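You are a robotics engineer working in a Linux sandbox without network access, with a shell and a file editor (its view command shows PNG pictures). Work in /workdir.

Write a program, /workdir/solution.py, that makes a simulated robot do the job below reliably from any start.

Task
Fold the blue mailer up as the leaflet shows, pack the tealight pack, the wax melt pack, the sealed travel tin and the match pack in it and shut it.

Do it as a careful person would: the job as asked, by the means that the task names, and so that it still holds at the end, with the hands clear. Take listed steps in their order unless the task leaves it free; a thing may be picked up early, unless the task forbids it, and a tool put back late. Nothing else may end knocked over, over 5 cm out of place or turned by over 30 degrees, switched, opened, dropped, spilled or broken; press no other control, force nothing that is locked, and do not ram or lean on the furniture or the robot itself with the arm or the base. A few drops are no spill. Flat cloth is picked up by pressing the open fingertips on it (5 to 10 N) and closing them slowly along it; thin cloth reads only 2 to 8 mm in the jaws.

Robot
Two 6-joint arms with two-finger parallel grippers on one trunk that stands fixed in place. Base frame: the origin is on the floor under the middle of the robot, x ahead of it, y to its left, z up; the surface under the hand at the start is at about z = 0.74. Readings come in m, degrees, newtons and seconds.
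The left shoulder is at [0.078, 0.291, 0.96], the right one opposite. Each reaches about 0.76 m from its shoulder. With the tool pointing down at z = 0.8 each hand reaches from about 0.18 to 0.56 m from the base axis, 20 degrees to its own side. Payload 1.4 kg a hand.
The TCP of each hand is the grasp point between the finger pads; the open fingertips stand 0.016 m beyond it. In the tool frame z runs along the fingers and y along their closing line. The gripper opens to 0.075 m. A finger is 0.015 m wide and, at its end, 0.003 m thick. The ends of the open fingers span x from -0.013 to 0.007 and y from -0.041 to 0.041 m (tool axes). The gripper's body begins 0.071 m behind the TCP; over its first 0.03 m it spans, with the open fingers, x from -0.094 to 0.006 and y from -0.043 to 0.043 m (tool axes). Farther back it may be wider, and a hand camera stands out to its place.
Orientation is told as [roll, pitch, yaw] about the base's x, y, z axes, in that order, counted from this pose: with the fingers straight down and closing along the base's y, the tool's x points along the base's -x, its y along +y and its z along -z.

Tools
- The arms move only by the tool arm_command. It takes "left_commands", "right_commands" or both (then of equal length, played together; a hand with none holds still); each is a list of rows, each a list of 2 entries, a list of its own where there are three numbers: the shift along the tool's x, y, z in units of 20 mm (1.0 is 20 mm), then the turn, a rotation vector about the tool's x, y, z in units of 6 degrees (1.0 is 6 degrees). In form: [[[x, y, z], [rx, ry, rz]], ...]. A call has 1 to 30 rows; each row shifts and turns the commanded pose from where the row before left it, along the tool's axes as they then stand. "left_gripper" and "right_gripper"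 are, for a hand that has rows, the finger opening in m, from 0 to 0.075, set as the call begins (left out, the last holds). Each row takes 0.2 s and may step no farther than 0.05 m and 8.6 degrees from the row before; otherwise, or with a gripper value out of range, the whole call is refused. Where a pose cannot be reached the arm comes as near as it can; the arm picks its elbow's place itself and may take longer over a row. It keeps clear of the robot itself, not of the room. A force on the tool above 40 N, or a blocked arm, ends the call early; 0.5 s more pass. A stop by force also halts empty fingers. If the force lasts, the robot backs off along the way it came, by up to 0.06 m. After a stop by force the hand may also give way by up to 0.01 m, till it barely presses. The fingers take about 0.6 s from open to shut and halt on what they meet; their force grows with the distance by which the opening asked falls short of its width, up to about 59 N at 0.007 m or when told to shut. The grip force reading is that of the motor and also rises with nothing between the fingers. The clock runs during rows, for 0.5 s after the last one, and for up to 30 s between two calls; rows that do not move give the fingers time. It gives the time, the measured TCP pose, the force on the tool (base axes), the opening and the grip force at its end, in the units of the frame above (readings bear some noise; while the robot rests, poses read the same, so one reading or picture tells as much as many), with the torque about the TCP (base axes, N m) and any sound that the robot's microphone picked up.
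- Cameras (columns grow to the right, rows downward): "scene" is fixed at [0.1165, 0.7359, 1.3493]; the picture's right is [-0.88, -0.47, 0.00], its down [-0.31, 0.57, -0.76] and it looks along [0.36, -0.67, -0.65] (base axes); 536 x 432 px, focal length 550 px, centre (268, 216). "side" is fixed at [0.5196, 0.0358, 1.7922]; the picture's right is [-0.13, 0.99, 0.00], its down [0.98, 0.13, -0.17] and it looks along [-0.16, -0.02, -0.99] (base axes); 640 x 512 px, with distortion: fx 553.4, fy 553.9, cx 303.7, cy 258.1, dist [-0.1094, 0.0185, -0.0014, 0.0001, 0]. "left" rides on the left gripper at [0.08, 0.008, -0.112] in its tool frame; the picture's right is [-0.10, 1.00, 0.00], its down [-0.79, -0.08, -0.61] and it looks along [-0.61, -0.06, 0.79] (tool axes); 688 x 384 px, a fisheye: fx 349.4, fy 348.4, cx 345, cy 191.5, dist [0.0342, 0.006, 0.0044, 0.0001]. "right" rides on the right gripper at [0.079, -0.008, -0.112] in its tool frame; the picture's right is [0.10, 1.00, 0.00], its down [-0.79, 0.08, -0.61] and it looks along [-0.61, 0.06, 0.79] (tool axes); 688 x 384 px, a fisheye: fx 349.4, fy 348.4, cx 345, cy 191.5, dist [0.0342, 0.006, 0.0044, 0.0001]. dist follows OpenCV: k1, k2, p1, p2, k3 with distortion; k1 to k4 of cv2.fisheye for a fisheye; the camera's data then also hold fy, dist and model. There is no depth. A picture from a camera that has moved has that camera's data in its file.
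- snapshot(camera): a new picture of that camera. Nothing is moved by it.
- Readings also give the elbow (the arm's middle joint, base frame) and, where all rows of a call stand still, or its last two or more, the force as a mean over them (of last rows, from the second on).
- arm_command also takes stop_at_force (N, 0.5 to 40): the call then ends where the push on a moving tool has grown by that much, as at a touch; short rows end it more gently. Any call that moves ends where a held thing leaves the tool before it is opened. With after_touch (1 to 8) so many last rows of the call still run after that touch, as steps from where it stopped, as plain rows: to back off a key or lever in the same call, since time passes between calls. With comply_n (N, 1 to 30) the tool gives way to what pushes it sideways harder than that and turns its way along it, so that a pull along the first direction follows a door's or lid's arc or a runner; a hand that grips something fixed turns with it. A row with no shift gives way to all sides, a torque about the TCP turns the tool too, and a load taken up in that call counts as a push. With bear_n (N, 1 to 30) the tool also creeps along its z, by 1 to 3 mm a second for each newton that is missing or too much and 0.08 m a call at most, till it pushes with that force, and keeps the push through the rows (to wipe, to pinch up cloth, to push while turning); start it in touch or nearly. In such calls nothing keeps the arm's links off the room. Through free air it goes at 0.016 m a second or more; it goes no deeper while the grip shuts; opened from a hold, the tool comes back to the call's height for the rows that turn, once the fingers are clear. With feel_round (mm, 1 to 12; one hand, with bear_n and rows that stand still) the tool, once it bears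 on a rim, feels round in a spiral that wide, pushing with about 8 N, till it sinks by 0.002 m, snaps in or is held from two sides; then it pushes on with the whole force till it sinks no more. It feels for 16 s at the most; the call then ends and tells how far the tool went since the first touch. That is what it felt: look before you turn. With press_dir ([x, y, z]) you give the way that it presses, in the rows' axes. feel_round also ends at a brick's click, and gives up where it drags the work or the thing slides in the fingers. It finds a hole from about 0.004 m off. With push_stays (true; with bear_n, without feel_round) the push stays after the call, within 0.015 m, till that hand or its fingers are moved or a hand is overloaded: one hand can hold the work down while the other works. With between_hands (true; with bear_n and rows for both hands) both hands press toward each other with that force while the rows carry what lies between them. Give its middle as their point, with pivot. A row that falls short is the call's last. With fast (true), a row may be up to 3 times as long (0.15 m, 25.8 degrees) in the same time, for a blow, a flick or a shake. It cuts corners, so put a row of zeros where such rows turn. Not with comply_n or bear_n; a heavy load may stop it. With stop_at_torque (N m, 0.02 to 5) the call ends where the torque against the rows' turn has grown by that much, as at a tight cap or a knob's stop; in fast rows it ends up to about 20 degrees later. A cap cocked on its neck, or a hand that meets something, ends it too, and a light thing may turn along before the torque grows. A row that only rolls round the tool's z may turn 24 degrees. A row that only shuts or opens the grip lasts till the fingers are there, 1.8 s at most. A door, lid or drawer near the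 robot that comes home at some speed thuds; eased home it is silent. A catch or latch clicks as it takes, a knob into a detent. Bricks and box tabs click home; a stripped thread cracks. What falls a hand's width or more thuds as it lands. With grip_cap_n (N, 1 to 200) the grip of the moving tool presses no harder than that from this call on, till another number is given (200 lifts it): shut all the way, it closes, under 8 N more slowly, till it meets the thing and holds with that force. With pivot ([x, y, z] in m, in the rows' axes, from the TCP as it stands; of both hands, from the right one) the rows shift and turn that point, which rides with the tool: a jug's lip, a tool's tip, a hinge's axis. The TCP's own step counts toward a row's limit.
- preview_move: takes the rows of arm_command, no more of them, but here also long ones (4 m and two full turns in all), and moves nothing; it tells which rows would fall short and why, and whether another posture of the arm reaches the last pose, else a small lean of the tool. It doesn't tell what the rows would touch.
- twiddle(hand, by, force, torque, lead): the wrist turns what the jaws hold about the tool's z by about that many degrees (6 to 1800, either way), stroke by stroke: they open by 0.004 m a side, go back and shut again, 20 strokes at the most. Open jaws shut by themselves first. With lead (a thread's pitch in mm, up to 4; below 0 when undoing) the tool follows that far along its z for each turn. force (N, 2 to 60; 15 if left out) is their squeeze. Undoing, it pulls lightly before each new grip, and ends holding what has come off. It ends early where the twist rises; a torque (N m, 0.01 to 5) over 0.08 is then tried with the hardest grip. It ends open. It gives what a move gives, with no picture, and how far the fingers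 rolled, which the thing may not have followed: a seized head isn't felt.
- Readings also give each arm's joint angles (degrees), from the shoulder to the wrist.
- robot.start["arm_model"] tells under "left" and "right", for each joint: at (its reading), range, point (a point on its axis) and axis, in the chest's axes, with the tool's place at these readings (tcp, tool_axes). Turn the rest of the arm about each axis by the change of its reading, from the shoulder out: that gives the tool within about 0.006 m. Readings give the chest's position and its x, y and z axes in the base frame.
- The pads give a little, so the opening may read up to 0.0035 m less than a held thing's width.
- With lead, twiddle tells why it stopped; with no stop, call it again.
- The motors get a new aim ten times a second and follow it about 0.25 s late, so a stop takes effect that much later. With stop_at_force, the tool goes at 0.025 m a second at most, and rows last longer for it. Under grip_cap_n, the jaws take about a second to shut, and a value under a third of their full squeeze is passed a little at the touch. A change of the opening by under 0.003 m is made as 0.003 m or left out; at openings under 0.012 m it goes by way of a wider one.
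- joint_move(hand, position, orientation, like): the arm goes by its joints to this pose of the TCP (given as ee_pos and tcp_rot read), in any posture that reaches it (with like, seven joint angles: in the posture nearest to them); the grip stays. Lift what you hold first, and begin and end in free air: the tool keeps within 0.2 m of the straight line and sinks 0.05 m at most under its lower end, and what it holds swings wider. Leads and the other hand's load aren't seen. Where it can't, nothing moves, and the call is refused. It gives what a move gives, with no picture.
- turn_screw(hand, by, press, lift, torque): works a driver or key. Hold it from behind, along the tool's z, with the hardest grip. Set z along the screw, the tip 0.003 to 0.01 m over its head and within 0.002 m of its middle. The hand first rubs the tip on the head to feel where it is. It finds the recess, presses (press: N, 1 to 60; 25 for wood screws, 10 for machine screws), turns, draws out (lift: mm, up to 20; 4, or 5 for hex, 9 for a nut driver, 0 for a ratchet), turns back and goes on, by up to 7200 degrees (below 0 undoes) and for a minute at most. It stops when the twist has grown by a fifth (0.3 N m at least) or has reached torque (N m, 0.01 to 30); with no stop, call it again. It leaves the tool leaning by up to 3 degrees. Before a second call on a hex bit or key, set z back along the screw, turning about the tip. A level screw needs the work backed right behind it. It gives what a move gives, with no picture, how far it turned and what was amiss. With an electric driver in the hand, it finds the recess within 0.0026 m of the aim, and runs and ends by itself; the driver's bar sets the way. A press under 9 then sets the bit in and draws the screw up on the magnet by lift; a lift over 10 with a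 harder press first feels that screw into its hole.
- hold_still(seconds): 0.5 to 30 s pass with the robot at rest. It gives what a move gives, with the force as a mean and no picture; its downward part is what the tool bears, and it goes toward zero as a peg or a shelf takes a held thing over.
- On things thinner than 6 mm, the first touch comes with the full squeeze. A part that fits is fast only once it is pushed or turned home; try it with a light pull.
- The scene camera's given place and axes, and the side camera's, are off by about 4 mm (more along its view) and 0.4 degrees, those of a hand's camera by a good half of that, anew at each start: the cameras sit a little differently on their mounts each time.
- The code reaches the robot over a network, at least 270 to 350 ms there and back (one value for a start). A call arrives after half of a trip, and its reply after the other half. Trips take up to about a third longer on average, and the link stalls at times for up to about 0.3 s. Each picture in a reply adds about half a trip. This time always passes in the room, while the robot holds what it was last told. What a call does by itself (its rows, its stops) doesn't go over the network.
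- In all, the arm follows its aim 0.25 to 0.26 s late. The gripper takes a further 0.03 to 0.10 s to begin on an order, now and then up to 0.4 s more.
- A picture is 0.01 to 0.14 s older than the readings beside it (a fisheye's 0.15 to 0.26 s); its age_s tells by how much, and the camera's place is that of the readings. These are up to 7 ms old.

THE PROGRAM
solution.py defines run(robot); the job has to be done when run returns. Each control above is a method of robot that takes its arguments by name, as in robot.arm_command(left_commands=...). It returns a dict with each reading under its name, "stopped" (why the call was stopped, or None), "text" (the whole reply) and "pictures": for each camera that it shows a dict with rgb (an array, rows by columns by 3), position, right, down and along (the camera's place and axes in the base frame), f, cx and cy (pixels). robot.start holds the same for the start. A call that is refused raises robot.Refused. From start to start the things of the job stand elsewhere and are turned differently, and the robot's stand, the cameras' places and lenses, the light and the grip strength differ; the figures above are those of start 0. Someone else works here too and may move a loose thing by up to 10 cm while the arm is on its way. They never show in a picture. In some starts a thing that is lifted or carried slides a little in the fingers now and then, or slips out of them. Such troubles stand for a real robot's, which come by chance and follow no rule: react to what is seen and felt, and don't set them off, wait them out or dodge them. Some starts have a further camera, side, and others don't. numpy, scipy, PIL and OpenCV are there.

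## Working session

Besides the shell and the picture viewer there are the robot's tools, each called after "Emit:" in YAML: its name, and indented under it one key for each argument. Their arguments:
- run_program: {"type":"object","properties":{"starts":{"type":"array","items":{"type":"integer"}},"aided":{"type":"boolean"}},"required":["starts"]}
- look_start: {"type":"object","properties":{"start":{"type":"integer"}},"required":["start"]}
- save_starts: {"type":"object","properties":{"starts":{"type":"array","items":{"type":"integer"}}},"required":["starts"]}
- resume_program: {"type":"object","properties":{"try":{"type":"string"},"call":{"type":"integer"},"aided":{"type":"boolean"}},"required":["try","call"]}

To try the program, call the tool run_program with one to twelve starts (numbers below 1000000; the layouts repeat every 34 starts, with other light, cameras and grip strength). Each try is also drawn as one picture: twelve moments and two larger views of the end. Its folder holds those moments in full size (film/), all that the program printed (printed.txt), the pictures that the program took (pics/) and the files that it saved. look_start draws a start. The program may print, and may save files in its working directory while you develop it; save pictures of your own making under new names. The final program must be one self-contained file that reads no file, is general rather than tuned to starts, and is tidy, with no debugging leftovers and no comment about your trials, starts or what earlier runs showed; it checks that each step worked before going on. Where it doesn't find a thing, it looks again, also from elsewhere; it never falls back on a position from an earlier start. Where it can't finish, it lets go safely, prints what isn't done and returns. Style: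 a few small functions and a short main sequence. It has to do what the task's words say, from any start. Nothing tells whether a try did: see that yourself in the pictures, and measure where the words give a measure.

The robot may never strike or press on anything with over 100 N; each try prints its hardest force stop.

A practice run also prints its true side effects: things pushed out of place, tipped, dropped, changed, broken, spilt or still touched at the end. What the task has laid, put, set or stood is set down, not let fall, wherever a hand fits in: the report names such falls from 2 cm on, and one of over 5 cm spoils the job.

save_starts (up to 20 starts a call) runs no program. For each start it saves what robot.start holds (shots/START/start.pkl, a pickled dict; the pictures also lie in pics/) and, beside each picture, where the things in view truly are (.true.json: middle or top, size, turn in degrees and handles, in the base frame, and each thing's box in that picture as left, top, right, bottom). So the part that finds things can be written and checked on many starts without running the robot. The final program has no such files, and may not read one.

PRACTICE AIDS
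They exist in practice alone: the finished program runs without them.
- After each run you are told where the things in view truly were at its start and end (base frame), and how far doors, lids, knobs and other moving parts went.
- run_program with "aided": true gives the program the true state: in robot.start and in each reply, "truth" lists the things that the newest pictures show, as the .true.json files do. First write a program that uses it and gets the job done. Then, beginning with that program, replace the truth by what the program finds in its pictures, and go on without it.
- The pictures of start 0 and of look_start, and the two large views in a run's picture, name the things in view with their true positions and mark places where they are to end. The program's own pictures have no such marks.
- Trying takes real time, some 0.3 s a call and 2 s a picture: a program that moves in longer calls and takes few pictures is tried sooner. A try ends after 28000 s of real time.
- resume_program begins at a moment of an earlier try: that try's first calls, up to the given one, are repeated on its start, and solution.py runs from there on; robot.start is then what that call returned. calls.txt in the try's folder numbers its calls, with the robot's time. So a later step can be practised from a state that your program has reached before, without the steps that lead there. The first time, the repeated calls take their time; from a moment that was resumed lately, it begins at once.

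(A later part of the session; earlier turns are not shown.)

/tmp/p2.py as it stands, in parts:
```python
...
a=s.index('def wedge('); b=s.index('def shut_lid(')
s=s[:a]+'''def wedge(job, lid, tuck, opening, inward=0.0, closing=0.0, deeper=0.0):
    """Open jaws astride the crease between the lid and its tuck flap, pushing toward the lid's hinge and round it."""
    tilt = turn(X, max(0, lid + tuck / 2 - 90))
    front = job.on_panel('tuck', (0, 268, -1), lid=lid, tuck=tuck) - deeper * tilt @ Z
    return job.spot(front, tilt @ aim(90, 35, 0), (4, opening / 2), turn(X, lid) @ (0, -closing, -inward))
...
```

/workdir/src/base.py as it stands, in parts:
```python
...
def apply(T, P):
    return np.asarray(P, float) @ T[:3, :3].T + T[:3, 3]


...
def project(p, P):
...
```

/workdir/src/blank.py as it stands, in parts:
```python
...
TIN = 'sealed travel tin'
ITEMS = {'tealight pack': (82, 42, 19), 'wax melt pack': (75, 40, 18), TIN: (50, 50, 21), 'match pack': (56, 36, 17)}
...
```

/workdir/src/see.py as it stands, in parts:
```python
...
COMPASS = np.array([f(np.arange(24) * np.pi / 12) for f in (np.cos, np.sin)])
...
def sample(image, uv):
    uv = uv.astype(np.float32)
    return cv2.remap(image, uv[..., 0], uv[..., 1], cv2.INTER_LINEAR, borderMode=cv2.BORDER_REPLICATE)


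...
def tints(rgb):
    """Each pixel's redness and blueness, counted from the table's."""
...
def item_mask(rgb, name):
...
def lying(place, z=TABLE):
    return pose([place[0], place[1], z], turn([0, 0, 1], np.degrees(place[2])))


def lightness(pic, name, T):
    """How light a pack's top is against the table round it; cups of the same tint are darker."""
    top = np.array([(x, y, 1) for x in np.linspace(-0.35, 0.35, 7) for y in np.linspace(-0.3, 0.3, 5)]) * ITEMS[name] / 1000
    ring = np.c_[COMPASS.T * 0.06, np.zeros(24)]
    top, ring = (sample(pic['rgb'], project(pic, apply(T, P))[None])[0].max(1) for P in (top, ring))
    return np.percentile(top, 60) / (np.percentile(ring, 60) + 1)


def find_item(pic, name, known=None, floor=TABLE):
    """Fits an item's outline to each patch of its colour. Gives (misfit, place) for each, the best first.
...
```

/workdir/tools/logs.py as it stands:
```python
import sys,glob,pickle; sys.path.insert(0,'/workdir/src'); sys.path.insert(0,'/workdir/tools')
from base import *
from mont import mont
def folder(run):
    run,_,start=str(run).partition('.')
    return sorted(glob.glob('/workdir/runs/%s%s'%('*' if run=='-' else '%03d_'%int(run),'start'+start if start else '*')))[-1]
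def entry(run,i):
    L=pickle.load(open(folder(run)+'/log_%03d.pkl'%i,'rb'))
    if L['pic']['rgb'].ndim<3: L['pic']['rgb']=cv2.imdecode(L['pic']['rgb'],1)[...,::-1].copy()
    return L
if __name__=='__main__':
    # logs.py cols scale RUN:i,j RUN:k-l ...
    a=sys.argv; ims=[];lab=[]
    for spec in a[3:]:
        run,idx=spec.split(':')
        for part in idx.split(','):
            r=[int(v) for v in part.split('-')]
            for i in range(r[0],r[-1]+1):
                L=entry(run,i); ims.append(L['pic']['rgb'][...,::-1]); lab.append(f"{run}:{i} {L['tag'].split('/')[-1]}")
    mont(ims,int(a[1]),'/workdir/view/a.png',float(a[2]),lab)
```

View /workdir/view/a.png

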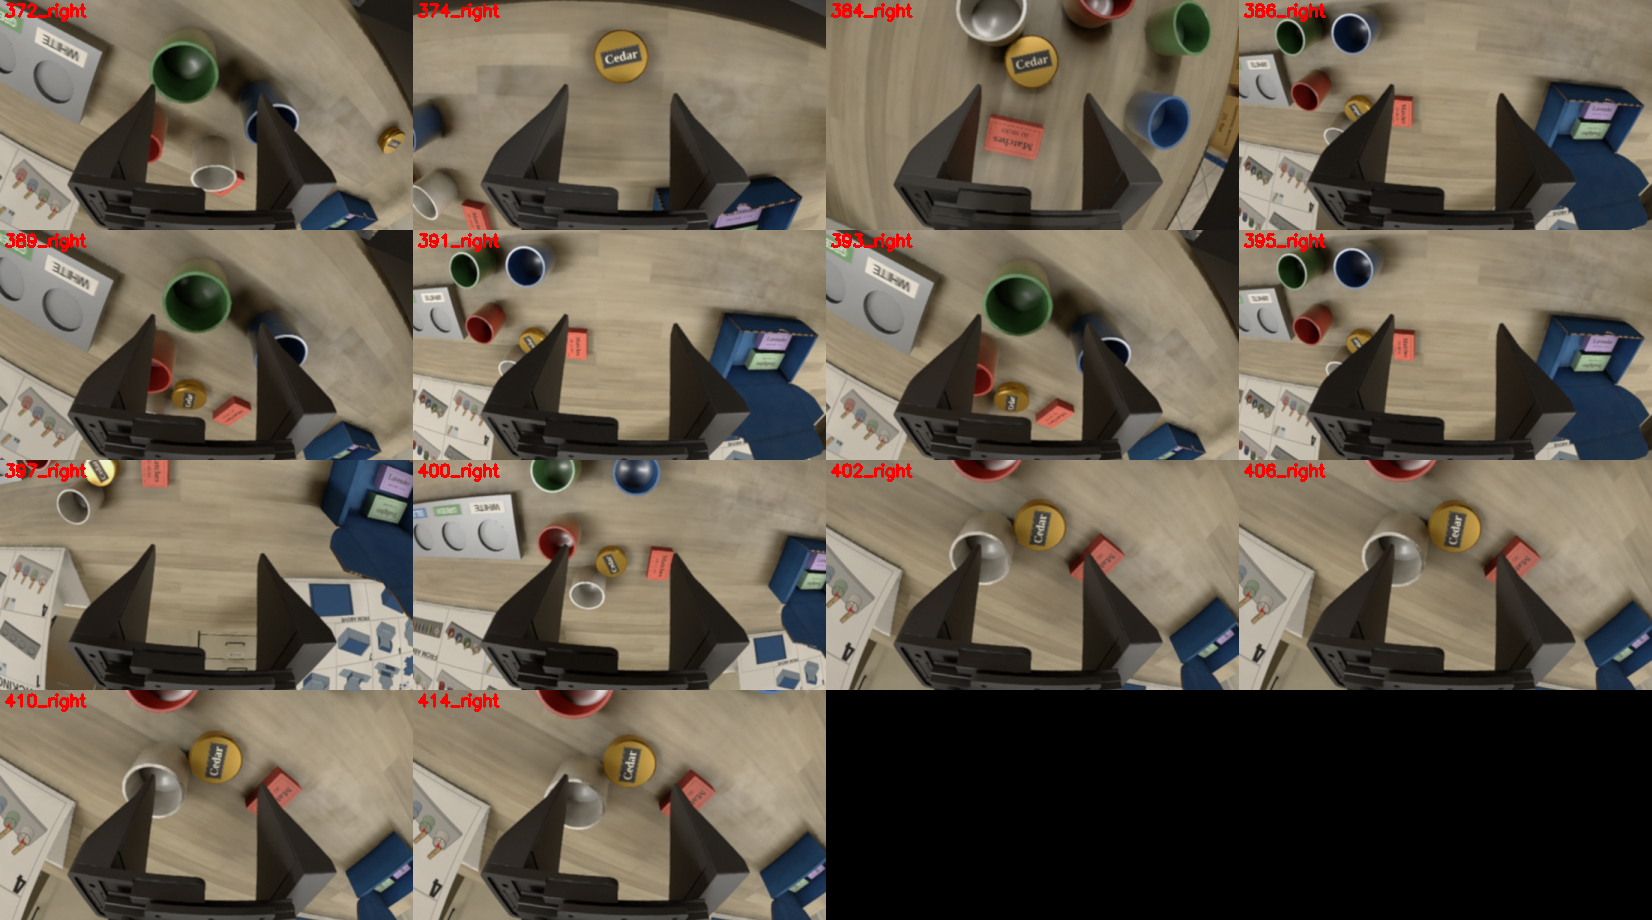

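```bash
cd /workdir; cat src/see.py; cat tools/itemset.py
```

```text
from base import *
from blank import *

SLOTS = [[(sx * 84, sy * 18.5), (sx * 84, sy * 43.5), (sx * 89, sy * 43.5), (sx * 89, sy * 18.5)][::sx * sy] for sx in (-1, 1) for sy in (-1, 1)]


def edge_samples(spacing=4.0):
    """Points along every panel's outline: panel number, point, direction of the edge."""
    rows = []
    for k, (name, panel) in enumerate(PANELS.items()):
        for outline in [panel[3]] + (SLOTS if name == 'base' else []):
            for a, b in zip(np.array(outline, float), np.roll(outline, -1, 0)):
                n = int(np.linalg.norm(b - a) / spacing)
                rows += [[k, *(a + (b - a) * (i + 0.5) / n) / 1000, CARD / 2, *unit(b - a), 0] for i in range(n)]
    rows = np.array(rows)
    return rows[:, 0].astype(int), rows[:, 1:4], rows[:, 4:]


def rim_samples():
    """The corners of every panel, and enough points between them to follow a fisheye's bend."""
    rows = np.array([[k, *(a + (b - a) * s) / 1000, CARD / 2] for k, panel in enumerate(PANELS.values())
                     for a, b in zip(np.array(panel[3], float), np.roll(panel[3], -1, 0))
                     for s in np.linspace(0, 1, 1 + int(np.linalg.norm(b - a) / 25), endpoint=False)])
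    return rows[:, 0].astype(int), rows[:, 1:]


def panel_masks():
    masks = np.zeros((len(PANELS), 900, 900), np.uint8)
    for mask, (name, panel) in zip(masks, PANELS.items()):
        for outline, value in [(panel[3], 1)] + [(s, 0) for s in SLOTS if name == 'base']:
            cv2.fillPoly(mask, [np.int32((np.array(outline) + (225, 140)) * 32)], value, shift=4)
    return masks


EDGE_PANEL, EDGE_POINT, EDGE_ALONG = edge_samples()
RIM_PANEL, RIM_POINT = rim_samples()
COMPASS = np.array([f(np.arange(24) * np.pi / 12) for f in (np.cos, np.sin)])
MASKS = panel_masks()


def cast(frames, origin, rays):
    """For rays from origin: the number of the first panel met (-1: none) and how far along the ray it is."""
    first, depth = np.full(len(rays), -1), np.full(len(rays), np.inf)
    for k, T in enumerate(frames):
        o, d = T[:3, :3].T @ (origin - T[:3, 3]), rays @ T[:3, :3]
        t = (CARD / 2 - o[2]) / (d[:, 2] + 1e-12)
        cell = np.clip((o[:2] + t[:, None] * d[:, :2] + (0.225, 0.14)) * 2000 + 0.5, 0, 899).astype(int)
        hit = (t > 0) & (t < depth) & (MASKS[k, cell[:, 1], cell[:, 0]] > 0)
        first[hit], depth[hit] = k, t[hit]
    return first, depth


def frames_of(M, angles):
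    return np.array([M @ T for T in panel_poses(angles).values()])


def carried(frames, points):
    return np.einsum('nij,nj->ni', frames[:, :3, :3], points) + frames[:, :3, 3]


def camera_pose(pic):
    return pose(pic['position'], Rot.from_matrix(np.array([pic['right'], pic['down'], pic['along']]).T).as_matrix())


def posed(pic, C):
    return dict(pic, position=C[:3, 3], right=C[:3, 0], down=C[:3, 1], along=C[:3, 2])


def sample(image, uv):
    uv = uv.astype(np.float32)
    return cv2.remap(image, uv[..., 0], uv[..., 1], cv2.INTER_LINEAR, borderMode=cv2.BORDER_REPLICATE)


def blueness(rgb):
    rgb = rgb.astype(np.float32)
    return (rgb[..., 2] - rgb[..., 0]) / (rgb[..., 2] + rgb[..., 0] + 12)


def find_edges(pic, frames, reach):
    """Seeks the blank's visible outline in a picture, up to reach pixels from where the model puts it."""
    F, eye = frames[EDGE_PANEL], np.asarray(pic['position'])
    P, along, normal = carried(F, EDGE_POINT), carried(F, EDGE_ALONG) - F[:, :3, 3], F[:, :3, 2]
    out = np.cross(P - eye, along)
    out *= (np.sign(np.sum(out * np.cross(along, normal), 1)) / (np.linalg.norm(out, axis=1) + 1e-12))[:, None]
    face = np.sign(np.sum(out * normal, 1))[:, None] * CARD / 2
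    own, near = cast(frames, eye, P - 0.0012 * out - eye)
    behind, _ = cast(frames, eye, P + 0.002 * out - eye)
    P = P + face * normal
    uv = project(pic, P)
    t = project(pic, P + 0.001 * along) - uv
    n = np.c_[t[:, 1], -t[:, 0]] / (np.linalg.norm(t, axis=1, keepdims=True) + 1e-9)
    n *= np.sign(np.sum(n * (project(pic, P + 0.001 * out) - uv), 1))[:, None]
    h, w = pic['rgb'].shape[:2]
    ok = (own == EDGE_PANEL) & (behind < 0) & (uv > 3).all(1) & (uv < (w - 4, h - 4)).all(1) & ((P - eye) @ pic['along'] > 0.02)
    if ok.sum() < 5:
        return None
    i = np.flatnonzero(ok)
    s = np.arange(-reach - 3, reach + 3.1, 0.5)
    side = np.c_[n[i, 1], -n[i, 0]][:, None]
    line = uv[i, None] + s[None, :, None] * n[i, None]
    rgb = sum(sample(pic['rgb'], line + d * side).astype(np.float32) for d in (-1, 0, 1)) / 3
    blue, red = blueness(rgb), rgb[..., 0]
    fall = (blue[:, 2:-10] - blue[:, 10:-2]) * (blue[:, :-12] > 0.06) * (blue[:, 12:] < -0.03) * (red[:, 12:] > 50)
    j = np.argmax(fall * np.exp(-0.25 * (s[6:-6] / reach) ** 2), 1)
    rows = np.arange(len(i))[:, None]
    window = (rgb[..., 0] - 0.5 * rgb[..., 2])[rows, j[:, None] + np.arange(13)]
    low, high = window[:, :6].min(1, keepdims=True), window[:, 7:].max(1, keepdims=True)
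    rise = np.clip((window - low) / (high - low + 1e-6), 0, 1)
    rise[np.arange(13) < np.argmin(window[:, :6], 1)[:, None]] = 0
    rise[np.arange(13) > 7 + np.argmax(window[:, 7:], 1)[:, None]] = 1
    offset = s[6 + j] + 3.25 - 0.5 * rise.sum(1)
    good = fall[rows[:, 0], j] > 0.12
    i, offset = i[good], offset[good]
    return dict(panel=EDGE_PANEL[i], point=EDGE_POINT[i] + face[i] * [0, 0, 1], uv=uv[i] + offset[:, None] * n[i], normal=n[i], sought=int(ok.sum()))


def edge_misfit(pic, frames, e):
    return np.sum((project(pic, carried(frames[e['panel']], e['point'])) - e['uv']) * e['normal'], 1)


def twist(x):
    return pose(x[:3], cv2.Rodrigues(x[3:6])[0])


def find_tip(pic, guess):
    """The pixel of the dark fingertip's apex near guess, or None."""
    u, v = np.int32(guess) - (24, 22)
    light = cv2.resize(pic['rgb'][v:v + 50, u:u + 48].max(2).astype(np.float32), None, fx=4, fy=4, interpolation=cv2.INTER_CUBIC)
    finger, ground = np.percentile(light[150:], 15), np.median(light[:30])
    if ground < 1.5 * finger + 10:
        return None
    _, labels = cv2.connectedComponents(np.uint8(light < (finger + ground) / 2))
    rows, cols = np.nonzero(labels == np.argmax(np.bincount(labels[-1], minlength=2)[1:]) + 1)
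    if len(rows) < 800 or rows.min() < 8:
        return None
    top = rows < rows.min() + 10
    return np.array([u + (cols[top].mean() + 0.5) / 4 - 0.5, v + rows.min() / 4 - 0.5])


def tints(rgb):
    """Each pixel's redness and blueness, counted from the table's."""
    light = np.log(cv2.GaussianBlur(rgb, (3, 3), 0).astype(np.float32) + 6)
    red, blue = light[..., 0] - light[..., 1], light[..., 2] - light[..., 1]
    wood = (rgb.max(2) > 70) & (abs(red - 0.1) < 0.17) & (abs(blue + 0.21) < 0.12)
    if wood.sum() < 500:
        return red - 0.09, blue + 0.19
    return red - np.median(red[wood]), blue - np.median(blue[wood])


def card_map(pic):
    """At a third of the size: 1 where a picture shows blue card, -1 where it shows the table, 0 where there is no telling."""
    rgb = pic['rgb']
    red, blue = tints(rgb)
    other = np.float32((rgb.max(2) > 75) & (blue - red < 0.12) & (blue > -0.17) & (abs(red - 0.07) < 0.17))
    for finger in pic.get('fingers', ()):
        cv2.fillConvexPoly(other, cv2.convexHull(np.int32(finger)), 0)
    card = (red < -0.2) & (blue > 0.22) & (rgb.max(2) > 25)
    return cv2.resize(card - other, (rgb.shape[1] // 3, rgb.shape[0] // 3), interpolation=cv2.INTER_AREA)


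def silhouette(pic, shape, frames):
    mask = np.zeros(shape, np.uint8)
    uv = np.int32(np.clip((project(pic, carried(frames[RIM_PANEL], RIM_POINT)) - 1) / 3, -900, 900) * 16)
    for outline in np.split(uv, np.flatnonzero(np.diff(RIM_PANEL)) + 1):
        cv2.fillPoly(mask, [outline], 1, shift=4)
    return mask


def cover(pic, shown, frames):
    """How much blue card the model's silhouette covers in a picture, less all else that it covers."""
    return float(shown[silhouette(pic, shown.shape, frames) > 0].sum())


def overhang(pic, frames):
    """How much blue card sticks out of the model's silhouette, as a share of it."""
    card = np.uint8(card_map(pic) > 0.5)
    mask = silhouette(pic, card.shape, frames)
    labels = cv2.connectedComponents(card | mask)[1]
    return np.sum(np.isin(labels, labels[mask > 0]) & (cv2.dilate(mask, np.ones((3, 3))) == 0)) / (mask.sum() + 50)


def climb(score, start, steps, halvings=3):
    """Pattern search for the highest score."""
    best, top = np.array(start, float), score(start)
    for level in range(halvings):
        for _ in range(12):
            before = top
            for step in np.vstack([np.diag(steps), -np.diag(steps)]) / 2 ** level:
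                value = score(best + step)
                if value > top:
                    best, top = best + step, value
            if top == before:
                break
    return top, best


def on_table(pic, uv, z=TABLE):
    """The point at height z that a pixel shows."""
    ahead = np.asarray(pic['position']) + np.asarray(pic['along']) * min(0.5, (pic['position'][2] - z) / max(0.2, -pic['along'][2]))
    return least_squares(lambda p: project(pic, [*p, z]) - uv, ahead[:2], x_scale=0.01, max_nfev=30).x


def find_mailer(pics, angles):
    """The mailer's place, sought over the whole table."""
    maps = [card_map(pic) for pic in pics]
    grid = np.array([(x, y, TABLE) for x in np.arange(0.14, 0.72, 0.01) for y in np.arange(-0.45, 0.46, 0.01)])
    blue = sum(cv2.remap(m, *np.float32((project(pic, grid) - 1) / 3).T[:, None], cv2.INTER_LINEAR)[0] for pic, m in zip(pics, maps)) > 0.5
    if blue.sum() < 120:
        return None
    shape = frames_of(np.eye(4), angles)
    centre = carried(shape[RIM_PANEL], RIM_POINT).mean(0) * (1, 1, 0)

    def score(p):
        frames = lying(p) @ pose(-centre) @ shape
        return sum(cover(pic, m, frames) for pic, m in zip(pics, maps))
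    middle = np.median(grid[blue, :2], 0)
    seeds = [climb(score, [*middle, yaw], (0.02, 0.02, 0.15), 1) for yaw in np.arange(12) * np.pi / 6]
    best = climb(score, max(seeds, key=lambda s: s[0])[1], (0.01, 0.01, 0.06))[1]
    return np.array([*apply(lying(best), -centre)[:2], best[2]])


def item_mask(rgb, name):
    red, blue = tints(rgb)
    mask = {'tealight pack': lambda: (red + 1.2 * np.maximum(blue, 0) < -0.1) & (blue > -0.55),
            'wax melt pack': lambda: (blue > 0.21) & (red > -0.025) & (red < 0.35),
            'sealed travel tin': lambda: (blue < -0.17) & (red > -0.1) & (red < 0.14 - 0.2 * blue),
            'match pack': lambda: red > 0.24 - 0.3 * np.minimum(blue, 0) - 0.09 * (rgb[..., 0] > 244) * (blue > -0.05)}[name]() & (rgb.max(2) > 25)
    if name == TIN:
        gleam = (rgb[..., :2].min(2) > 240) & (cv2.dilate(np.uint8(mask), np.ones((25, 25))) > 0)
        mask |= gleam & (np.median(rgb[..., 1]) < 205)
    return cv2.morphologyEx(cv2.medianBlur(np.uint8(mask), 3), cv2.MORPH_CLOSE, np.ones((3, 3)))


def item_points(name):
    length, width, height = ITEMS[name]
    if name == TIN:
        rim = COMPASS.T * width / 2
    else:
        rim = np.array([(x * length / 2, y * width / 2) for x in (-1, 0, 1) for y in (-1, 0, 1)])
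    return np.array([(*p, z) for p in rim for z in (0, height)]) / 1000


def lying(place, z=TABLE):
    return pose([place[0], place[1], z], turn([0, 0, 1], np.degrees(place[2])))


def lightness(pic, name, T):
    """How light a pack's top is against the table round it; cups of the same tint are darker."""
    top = np.array([(x, y, 1) for x in np.linspace(-0.35, 0.35, 7) for y in np.linspace(-0.3, 0.3, 5)]) * ITEMS[name] / 1000
    ring = np.c_[COMPASS.T * 0.06, np.zeros(24)]
    top, ring = (sample(pic['rgb'], project(pic, apply(T, P))[None])[0].max(1) for P in (top, ring))
    return np.percentile(top, 60) / (np.percentile(ring, 60) + 1)


def find_item(pic, name, known=None, floor=TABLE):
    """Fits an item's outline to each patch of its colour. Gives (misfit, place) for each, the best first.
    Only near its known place may it be dark, as in the hand's shadow."""
    count, labels, stats, centres = cv2.connectedComponentsWithStats(item_mask(pic['rgb'], name))
    points, found = item_points(name), []
    for k in sorted(range(1, count), key=lambda k: -stats[k, 4])[:6]:
        centre = on_table(pic, centres[k], floor + 0.012)
        if stats[k, 4] < 50 or not (0.1 < centre[0] < 0.85 and abs(centre[1]) < 0.65):
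            continue
        seen = (np.argwhere(labels == k)[:, ::-1] @ COMPASS).max(0) + 0.3

        def misfit(place):
            return (project(pic, apply(lying(place, floor), points)) @ COMPASS).max(0) - seen
        size = np.mean(seen + np.roll(seen, 12))
        fits = [least_squares(misfit, [*centre, yaw], x_scale=(0.01, 0.01, 0.3), loss='soft_l1', max_nfev=20) for yaw in (0.1, 1.1, 2.1)[:1 if name == TIN else 3]]
        fit = min(fits, key=lambda f: f.cost)
        if name == TIN or (known is not None and np.linalg.norm(fit.x[:2] - known[:2]) < 0.04) or lightness(pic, name, lying(fit.x, floor)) > 0.93:
            found.append((max(0, np.mean(abs(fit.fun)) - 0.3) / size, fit.x))
    return sorted(found, key=lambda f: f[0])
"""Item detection on all logged come_over pictures: misfit of the item nearest to the hand."""
import sys,re; sys.path.insert(0,'/workdir/tools'); sys.path.insert(0,'/workdir/src')
from logs import *
import see
from see import *
rows=[]
for d in sorted(sum((glob.glob('/workdir/runs/%s_start*'%r) for r in sys.argv[1:]),[])):
    for l in open(d+'/log.txt'):
        m=re.search(r'#(\d+) ITEM \S*come_over +\| (\w+)',l)
        if m:
            L=pickle.load(open(d+'/log_%03d.pkl'%int(m[1]),'rb')); name=next(n for n in ITEMS if n.startswith(m[2]))
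            T=[t for t in L['truth'] or [] if t['name']==name]
            if not T: continue
            c=np.array(T[0]['centre']); h=L['true'][L['cam'][0].upper()]
            if np.linalg.norm(apply(h,[0,0,0.07])[:2]-c[:2])>0.03: continue
            pic=dict(L['pic'],rgb=cv2.imdecode(L['pic']['rgb'],1)[...,::-1].copy())
            f=find_item(pic,name,np.r_[c[:2],0]); f=[g for g in f if np.linalg.norm(g[1][:2]-c[:2])<0.03]
            rows.append((name,f[0][0] if f else 1,d[-14:].split('/')[-1],m[1]))
for n in ITEMS:
    r=sorted([x for x in rows if x[0]==n],key=lambda x:-x[1])
    print(n,len(r),'median %.3f'%np.median([x[1] for x in r]),' '.join('%.3f(%s#%s)'%(x[1],x[2].replace('_start','.'),x[3]) for x in r[:6]))
```

```bash
cd /workdir; cat > /tmp/t1.py <<'E'
import sys,json,glob; sys.path.insert(0,'/workdir/src')
from see import *
def load(f):
    p=json.load(open(f[:-4]+'.json')); p['rgb']=cv2.imread(f)[...,::-1].copy(); return p
d='/workdir/runs/073_start40/pics/'
ims=[]
for n in ('041_right','386_right','389_right','372_right','397_right','400_right'):
    p=load(d+n+'.png'); m=item_mask(p['rgb'],TIN); red,blue=tints(p['rgb'])
    print(n,[(round(a,3),np.round(b[:2],3)) for a,b in find_item(p,TIN)])
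    c,lab,st,ce=cv2.connectedComponentsWithStats(m)
    for k in range(1,c):
        if st[k,4]>50: print('   ',np.int32(ce[k]),st[k,4],'red %.2f blue %.2f'%(np.median(red[lab==k]),np.median(blue[lab==k])),np.median(p['rgb'][lab==k],0))
    im=p['rgb'][...,::-1].copy(); im[m>0]=(255,0,255); ims.append(cv2.resize(im,None,fx=.7,fy=.7))
cv2.imwrite('/workdir/view/a.png',np.vstack([np.hstack(ims[:3]),np.hstack(ims[3:])]))
E
python3 /tmp/t1.py; cat runs/073_start40/pics/041_right.json | head -c 600; du -sh runs; df -h /workdir | tail -1
```

```text
041_right [(np.float64(0.038), array([ 0.284, -0.498])), (np.float64(0.412), array([ 0.231, -0.152])), (np.float64(0.73), array([ 0.392, -0.484])), (np.float64(1.984), array([ 0.232, -0.106]))]
    [498  14] 534 red -0.06 blue -0.18 [243. 234. 159.]
    [539   4] 61 red -0.04 blue -0.20 [236. 225. 150.]
    [530  16] 84 red -0.10 blue -0.11 [248. 252. 185.]
    [125  40] 681 red 0.04 blue -0.24 [40. 34. 19.]
    [156 136] 198 red 0.12 blue -0.20 [68.5 54.  35. ]
    [684 328] 71 red 0.10 blue -0.18 [41. 33. 21.]
    [676 349] 115 red 0.09 blue -0.17 [41. 33. 21.]
386_right [(np.float64(0.035), array([ 0.284, -0.499])), (np.float64(0.036), array([ 0.429, -0.432]))]
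    [127  40] 643 red 0.01 blue -0.24 [44. 40. 22.]
    [197 178] 1302 red 0.14 blue -0.55 [130.  102.5  50. ]
    [683 342] 184 red 0.09 blue -0.18 [38. 31. 20.]
389_right [(np.float64(0.059), array([ 0.43, -0.43])), (np.float64(0.115), array([ 0.283, -0.446])), (np.float64(0.2), array([ 0.286, -0.507])), (np.float64(0.258), array([ 0.143, -0.342]))]
    [644  90] 1103 red 0.13 blue -0.25 [45. 34. 20.]
    [340  66] 638 red -0.04 blue -0.20 [95. 91. 60.]
    [409 129] 2446 red 0.12 blue -0.30 [36. 28. 15.]
    [310 272] 2452 red 0.20 blue -0.75 [109.  82.  30.]
372_right [(np.float64(0.031), array([ 0.195, -0.138])), (np.float64(0.171), array([ 0.282, -0.478])), (np.float64(0.275), array([ 0.144, -0.341])), (np.float64(0.817), array([ 0.392, -0.455])), (np.float64(2.379), array([ 0.384, -0.402])), (np.float64(3.714), array([ 0.355, -0.581]))]
    [635  91] 1041 red 0.13 blue -0.24 [46. 36. 21.]
    [375 112] 3335 red 0.11 blue -0.26 [39. 31. 17.]
    [178  86] 52 red 0.06 blue -0.18 [58. 50. 33.]
    [293 215] 409 red 0.12 blue -0.19 [70. 56. 37.]
    [650 234] 981 red 0.13 blue -0.45 [143. 116.  65.]
    [356 229] 69 red 0.08 blue -0.18 [61. 51. 33.]
397_right [(np.float64(0.067), array([ 0.452, -0.433])), (np.float64(0.298), array([ 0.439, -0.107]))]
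    [176  34] 1314 red 0.11 blue -0.28 [110.  80.  42.]
    [527  53] 738 red 0.12 blue -0.23 [50. 39. 23.]
    [ 89 346] 767 red 0.12 blue -0.20 [90. 71. 46.]
400_right [(np.float64(0.03), array([ 0.428, -0.428])), (np.float64(0.531), array([ 0.295, -0.473]))]
    [283   9] 420 red 0.06 blue -0.21 [59.  50.  32.5]
    [329 168] 1931 red 0.15 blue -0.63 [135. 106.  45.]
{"position": [0.2238, -0.2924, 1.0502], "right": [-0.1145, 0.9934, 0.0059], "down": [0.8259, 0.0918, 0.5563], "along": [0.5522, 0.0686, -0.8309], "f": 349.4, "cx": 345.0, "cy": 191.5, "fy": 348.4, "dist": [0.0342, 0.006, 0.0044, 0.0001], "model": "fisheye", "age_s": 0.217}12G	runs
/dev/vda        252G   14G   68G  17% /
```

View /workdir/view/a.png

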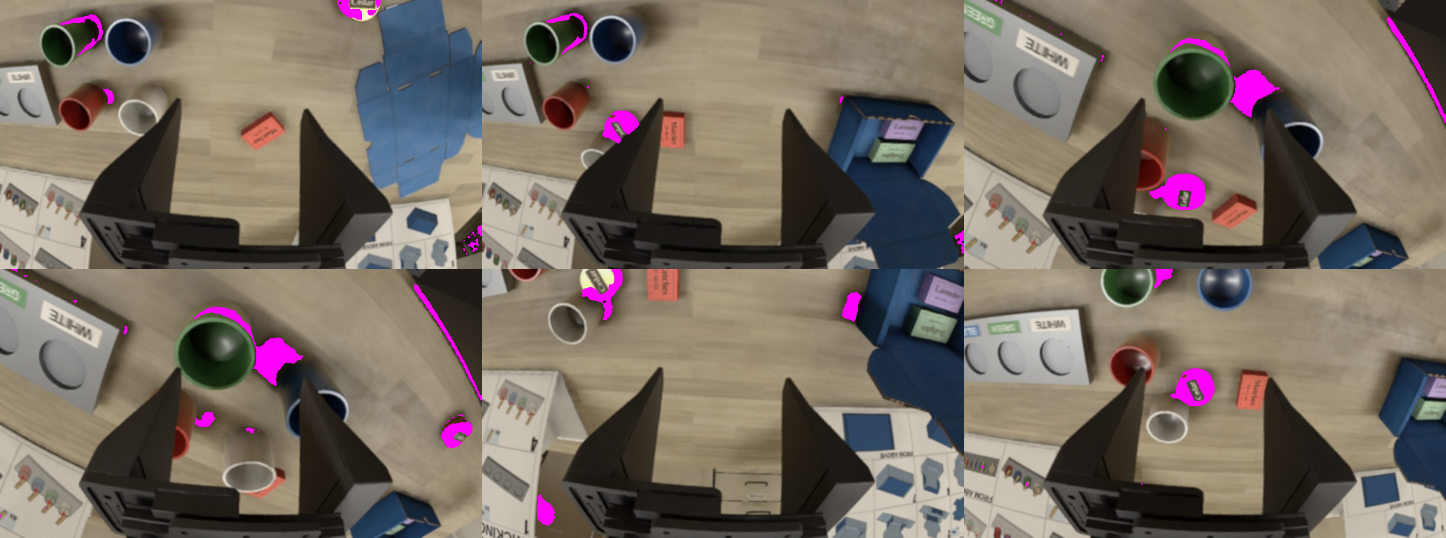

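```bash
cd /workdir; cat > tools/cands.py <<'E'
"""All item candidates in logged hand-camera pictures of the item steps, with truth: -> /tmp/cands.pkl"""
import sys,re,os; sys.path.insert(0,'/workdir/tools'); sys.path.insert(0,'/workdir/src')
from logs import *
from see import *
from multiprocessing import Pool
cv2.setNumThreads(1)
def fill(pic,mask,name,place):
    l,w,h=ITEMS[name]
    P=np.c_[COMPASS.T*(l,w)*0.4,np.full(24,h)]/1000
    return sample(mask,project(pic,apply(lying(place),P))[None]).mean()
def one(d):
    rows=[]; seen=set()
    for l in open(d+'/log.txt'):
        m=re.search(r'#(\d+) ITEM (\S*)',l)
        if not m or m[1] in seen: continue
        seen.add(m[1]); f=d+'/log_%03d.pkl'%int(m[1])
        if not os.path.exists(f): continue
        L=pickle.load(open(f,'rb'))
        if not L['truth']: continue
        pic=dict(L['pic'],rgb=cv2.imdecode(L['pic']['rgb'],1)[...,::-1].copy())
        for name in (list(ITEMS)[:2] if L['cam']=='left' else list(ITEMS)[2:]):
            T=[t for t in L['truth'] if t['name']==name]; c=np.array(T[0]['centre'][:2]) if T else np.array([9,9.]); mask=item_mask(pic['rgb'],name); got=False
            for e,p in find_item(pic,name,np.r_[c,0]):
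                if e<0.12: ok=np.linalg.norm(p[:2]-c)<0.03; got|=ok; rows.append((name,ok,e,fill(pic,mask,name,p),lightness(pic,name,lying(p)),d.split('/')[-1].replace('_start','.')+':'+m[1],p,m[2]))
    return rows
if __name__=='__main__':
    ds=sorted(d for r in sys.argv[1:] for d in glob.glob('/workdir/runs/%s_start*'%r) if os.path.exists(d+'/log.txt'))
    rows=sum(Pool(2).map(one,ds),[]); pickle.dump(rows,open('/tmp/cands.pkl','wb')); print(len(ds),len(rows))
    for n in ITEMS:
        t=sorted([r for r in rows if r[0]==n and r[1]],key=lambda r:r[3]); f=sorted([r for r in rows if r[0]==n and not r[1]],key=lambda r:-r[3])
        print(n,'true',len(t),' '.join('%.2f/%.3f(%s)'%(r[3],r[2],r[5]) for r in t[:8])); print('   false',len(f),' '.join('%.2f/%.3f/L%.1f(%s)'%(r[3],r[2],r[4],r[5]) for r in f[:12]))
E
time python3 tools/cands.py '05?' '06?' '07?'
```

```text
101 2115
tealight pack true 366 0.29/0.118(061.1:127) 0.50/0.119(068.9:101) 0.54/0.107(063.1:20) 0.54/0.105(066.1:20) 0.54/0.111(068.1:20) 0.54/0.103(069.1:20) 0.58/0.095(061.1:20) 0.62/0.041(071.32:15)
   false 0 
wax melt pack true 472 0.29/0.105(061.1:126) 0.33/0.094(052.3:27) 0.33/0.119(063.7:50) 0.38/0.094(053.7:15) 0.38/0.047(063.2:53) 0.38/0.074(063.7:59) 0.38/0.110(068.3:16) 0.38/0.077(069.7:15)
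   false 0 
sealed travel tin true 450 0.12/0.111(068.19:197) 0.17/0.104(068.19:119) 0.21/0.083(068.19:120) 0.21/0.105(068.19:144) 0.21/0.103(068.19:163) 0.21/0.104(068.19:184) 0.21/0.103(068.19:186) 0.21/0.106(068.19:203)
   false 211 0.92/0.016/L1.3(066.7:129) 0.88/0.117/L0.6(066.12:108) 0.88/0.088/L0.9(068.19:145) 0.79/0.107/L0.6(066.7:129) 0.75/0.079/L1.0(068.3:113) 0.71/0.102/L0.6(059.26:16) 0.71/0.101/L0.9(068.19:154) 0.71/0.087/L0.7(068.19:160) 0.71/0.107/L0.6(068.26:16) 0.67/0.120/L0.2(054.16:25) 0.67/0.067/L0.6(063.2:88) 0.67/0.107/L0.6(063.26:16)
match pack true 536 0.46/0.119(069.23:110) 0.54/0.097(068.15:24) 0.54/0.087(069.15:24) 0.54/0.097(069.23:113) 0.58/0.092(061.16:113) 0.58/0.096(063.6:85) 0.58/0.023(068.7:20) 0.62/0.100(063.6:23)
   false 80 1.00/0.111/L1.4(053.7:16) 1.00/0.112/L1.4(054.7:16) 1.00/0.067/L0.9(058.3:18) 1.00/0.114/L1.5(059.7:16) 1.00/0.021/L1.2(061.18:24) 1.00/0.119/L1.7(061.24:110) 1.00/0.108/L1.5(061.5:16) 1.00/0.112/L1.4(061.7:16) 1.00/0.110/L0.9(061.9:57) 1.00/0.107/L0.9(063.13:18) 1.00/0.091/L1.2(063.13:50) 1.00/0.084/L0.9(063.13:92)
real	1m51.201s
user	3m14.752s
sys	0m12.186s
```

```bash
cd /workdir; cat > /tmp/t2.py <<'E'
import pickle,numpy as np
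R=pickle.load(open('/tmp/cands.pkl','rb'))
for n in sorted({r[0] for r in R}):
    print(n)
    for lim in (0.05,0.08,0.12):
        t=np.array([r[3] for r in R if r[0]==n and r[1] and r[2]<lim]); f=np.array([r[3] for r in R if r[0]==n and not r[1] and r[2]<lim])
        b=[0,.2,.3,.4,.5,.6,.7,.8,1.01]; print('  <',lim,'true',np.histogram(t,b)[0],'false',np.histogram(f,b)[0])
    print('  false<0.07:',' '.join('%.2f/%.3f/L%.1f@%d,%d(%s)'%(r[3],r[2],r[4],r[6][0]*1000,r[6][1]*1000,r[5]) for r in sorted(R,key=lambda r:r[2]) if r[0]==n and not r[1] and r[2]<0.07))
    print('  true<0.06 low fill:',' '.join('%.2f/%.3f/L%.1f(%s)'%(r[3],r[2],r[4],r[5]) for r in sorted(R,key=lambda r:r[3]) if r[0]==n and r[1] and r[2]<0.06 and r[3]<0.55))
    L=np.array([r[4] for r in R if r[0]==n and r[1] and r[2]<0.06]); print('  lightness of true',np.round(np.percentile(L,[0,1,5,50,95]),2))
E
python3 /tmp/t2.py
```

```text
match pack
  < 0.05 true [  0   0   0   0   1   1   5 479] false [0 0 0 0 0 0 0 5]
  < 0.08 true [  0   0   0   0   1   2  14 492] false [ 0  0  0  0  0  0  0 14]
  < 0.12 true [  0   0   0   1   6  18  16 495] false [ 0  0  1  0  0  0  1 78]
  false<0.07: 1.00/0.009/L2.3@417,22(066.8:130) 1.00/0.010/L2.2@416,22(066.8:132) 1.00/0.011/L2.2@417,24(066.8:128) 1.00/0.011/L2.3@418,24(066.8:134) 1.00/0.021/L1.2@431,-229(061.18:24) 1.00/0.067/L0.9@545,-657(058.3:18)
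  true<0.06 low fill: 
  lightness of true [0.69 0.99 1.   1.22 1.34]
sealed travel tin
  < 0.05 true [  0   0   0   0   2   4  14 388] false [12  7 11  4  0  0  0  1]
  < 0.08 true [  0   0   1   3   6   4  17 388] false [21 28 24  9  5  1  1  1]
  < 0.12 true [  2  13   4   3  14   8  18 388] false [42 69 50 15 21  5  6  3]
  false<0.07: 0.92/0.016/L1.3@429,60(066.7:129) 0.21/0.029/L0.5@325,-646(063.11:50) 0.25/0.030/L0.5@328,-645(063.11:18) 0.42/0.030/L0.6@381,-503(068.19:171) 0.29/0.031/L0.5@326,-645(068.11:18) 0.42/0.032/L0.5@382,-506(068.19:116) 0.33/0.032/L0.6@381,-502(068.19:207) 0.46/0.033/L0.6@383,-507(068.19:122) 0.42/0.034/L0.6@381,-502(068.19:146) 0.38/0.034/L0.5@381,-501(068.19:182) 0.33/0.035/L0.5@381,-501(068.19:197) 0.00/0.036/L0.5@327,-555(071.30:16) 0.17/0.036/L0.4@325,-645(063.11:78) 0.17/0.038/L0.5@327,-647(066.11:18) 0.04/0.040/L0.4@341,-545(063.1:57) 0.33/0.041/L0.4@279,-492(063.6:99) 0.21/0.041/L0.5@327,-646(063.11:64) 0.33/0.041/L0.4@279,-491(063.6:83) 0.33/0.041/L0.4@279,-492(063.6:39) 0.33/0.042/L0.4@279,-492(063.6:18) 0.00/0.042/L0.4@338,-543(068.1:17) 0.33/0.042/L0.4@279,-492(063.6:50) 0.29/0.042/L0.4@279,-492(064.6:18) 0.33/0.042/L0.4@280,-491(063.6:61) 0.21/0.043/L0.4@373,-607(063.4:79) 0.17/0.045/L0.5@381,-649(061.10:18) 0.33/0.045/L0.4@279,-491(063.6:72) 0.33/0.045/L0.4@279,-492(063.6:28) 0.08/0.046/L0.5@381,-650(059.10:18) 0.21/0.047/L0.5@376,-593(063.13:50) 0.00/0.047/L0.4@339,-544(063.1:17) 0.00/0.047/L0.4@340,-545(063.1:71) 0.08/0.047/L0.4@340,-545(063.1:64) 0.08/0.049/L0.4@338,-544(069.1:17) 0.08/0.050/L0.4@341,-546(063.1:78) 0.54/0.050/L0.9@279,-481(069.27:16) 0.00/0.051/L0.4@339,-543(061.1:104) 0.21/0.052/L0.5@372,-605(063.4:51) 0.04/0.052/L0.4@340,-546(063.1:85) 0.29/0.052/L0.5@379,-501(068.19:125) 0.12/0.053/L0.4@337,-542(061.1:17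) 0.08/0.054/L0.4@340,-546(063.1:50) 0.17/0.054/L0.4@338,-543(061.1:146) 0.38/0.055/L0.5@376,-494(068.19:203) 0.29/0.056/L0.5@376,-494(068.19:186) 0.25/0.056/L0.4@372,-606(063.4:65) 0.46/0.056/L0.5@378,-496(068.19:155) 0.08/0.057/L0.4@338,-543(061.1:137) 0.42/0.058/L0.5@377,-495(068.19:169) 0.12/0.058/L0.4@338,-544(066.1:17) 0.38/0.059/L0.5@378,-495(068.19:201) 0.33/0.060/L0.5@376,-494(068.19:184) 0.17/0.062/L0.4@333,-540(061.0:18) 0.38/0.062/L0.5@379,-499(068.19:119) 0.33/0.062/L0.5@377,-495(068.19:167) 0.17/0.062/L0.4@336,-540(071.0:18) 0.33/0.062/L0.5@378,-495(068.19:144) 0.25/0.065/L0.9@597,-76(068.8:18) 0.29/0.065/L0.5@374,-494(068.19:152) 0.50/0.065/L0.4@306,-51(061.26:86) 0.25/0.065/L0.5@374,-495(068.19:173) 0.50/0.065/L0.3@305,-41(061.26:75) 0.29/0.066/L0.6@686,461(063.4:16) 0.67/0.067/L0.6@244,32(063.2:88) 0.29/0.067/L0.5@375,-494(068.19:205) 0.21/0.067/L0.5@373,-492(068.19:149) 0.21/0.068/L0.5@376,-498(068.19:128) 0.29/0.069/L0.5@374,-495(068.19:163) 0.21/0.069/L0.5@374,-494(068.19:165) 0.33/0.070/L0.6@651,468(071.16:18)
  true<0.06 low fill: 0.42/0.054/L1.7(068.19:188) 0.42/0.055/L1.6(068.19:190) 0.50/0.049/L1.7(068.19:165) 0.54/0.050/L1.8(068.19:199)
  lightness of true [0.67 0.72 0.74 0.89 1.36]
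tealight pack
  < 0.05 true [  0   0   0   0   0   1   4 347] false [0 0 0 0 0 0 0 0]
  < 0.08 true [  0   0   0   0   0   3   6 349] false [0 0 0 0 0 0 0 0]
  < 0.12 true [  0   1   0   0   6   3   6 350] false [0 0 0 0 0 0 0 0]
  false<0.07: 
  true<0.06 low fill: 
  lightness of true [0.79 0.81 0.89 1.08 1.19]
wax melt pack
  < 0.05 true [  0   0   1   0   0   0   5 406] false [0 0 0 0 0 0 0 0]
  < 0.08 true [  0   0   3   9   1   0   9 417] false [0 0 0 0 0 0 0 0]
  < 0.12 true [  0   1   7  13  11   1  15 424] false [0 0 0 0 0 0 0 0]
  false<0.07: 
  true<0.06 low fill: 0.38/0.047/L0.3(063.2:53) 0.54/0.058/L0.2(068.2:94)
  lightness of true [0.24 0.7  0.85 1.12 1.24]
```

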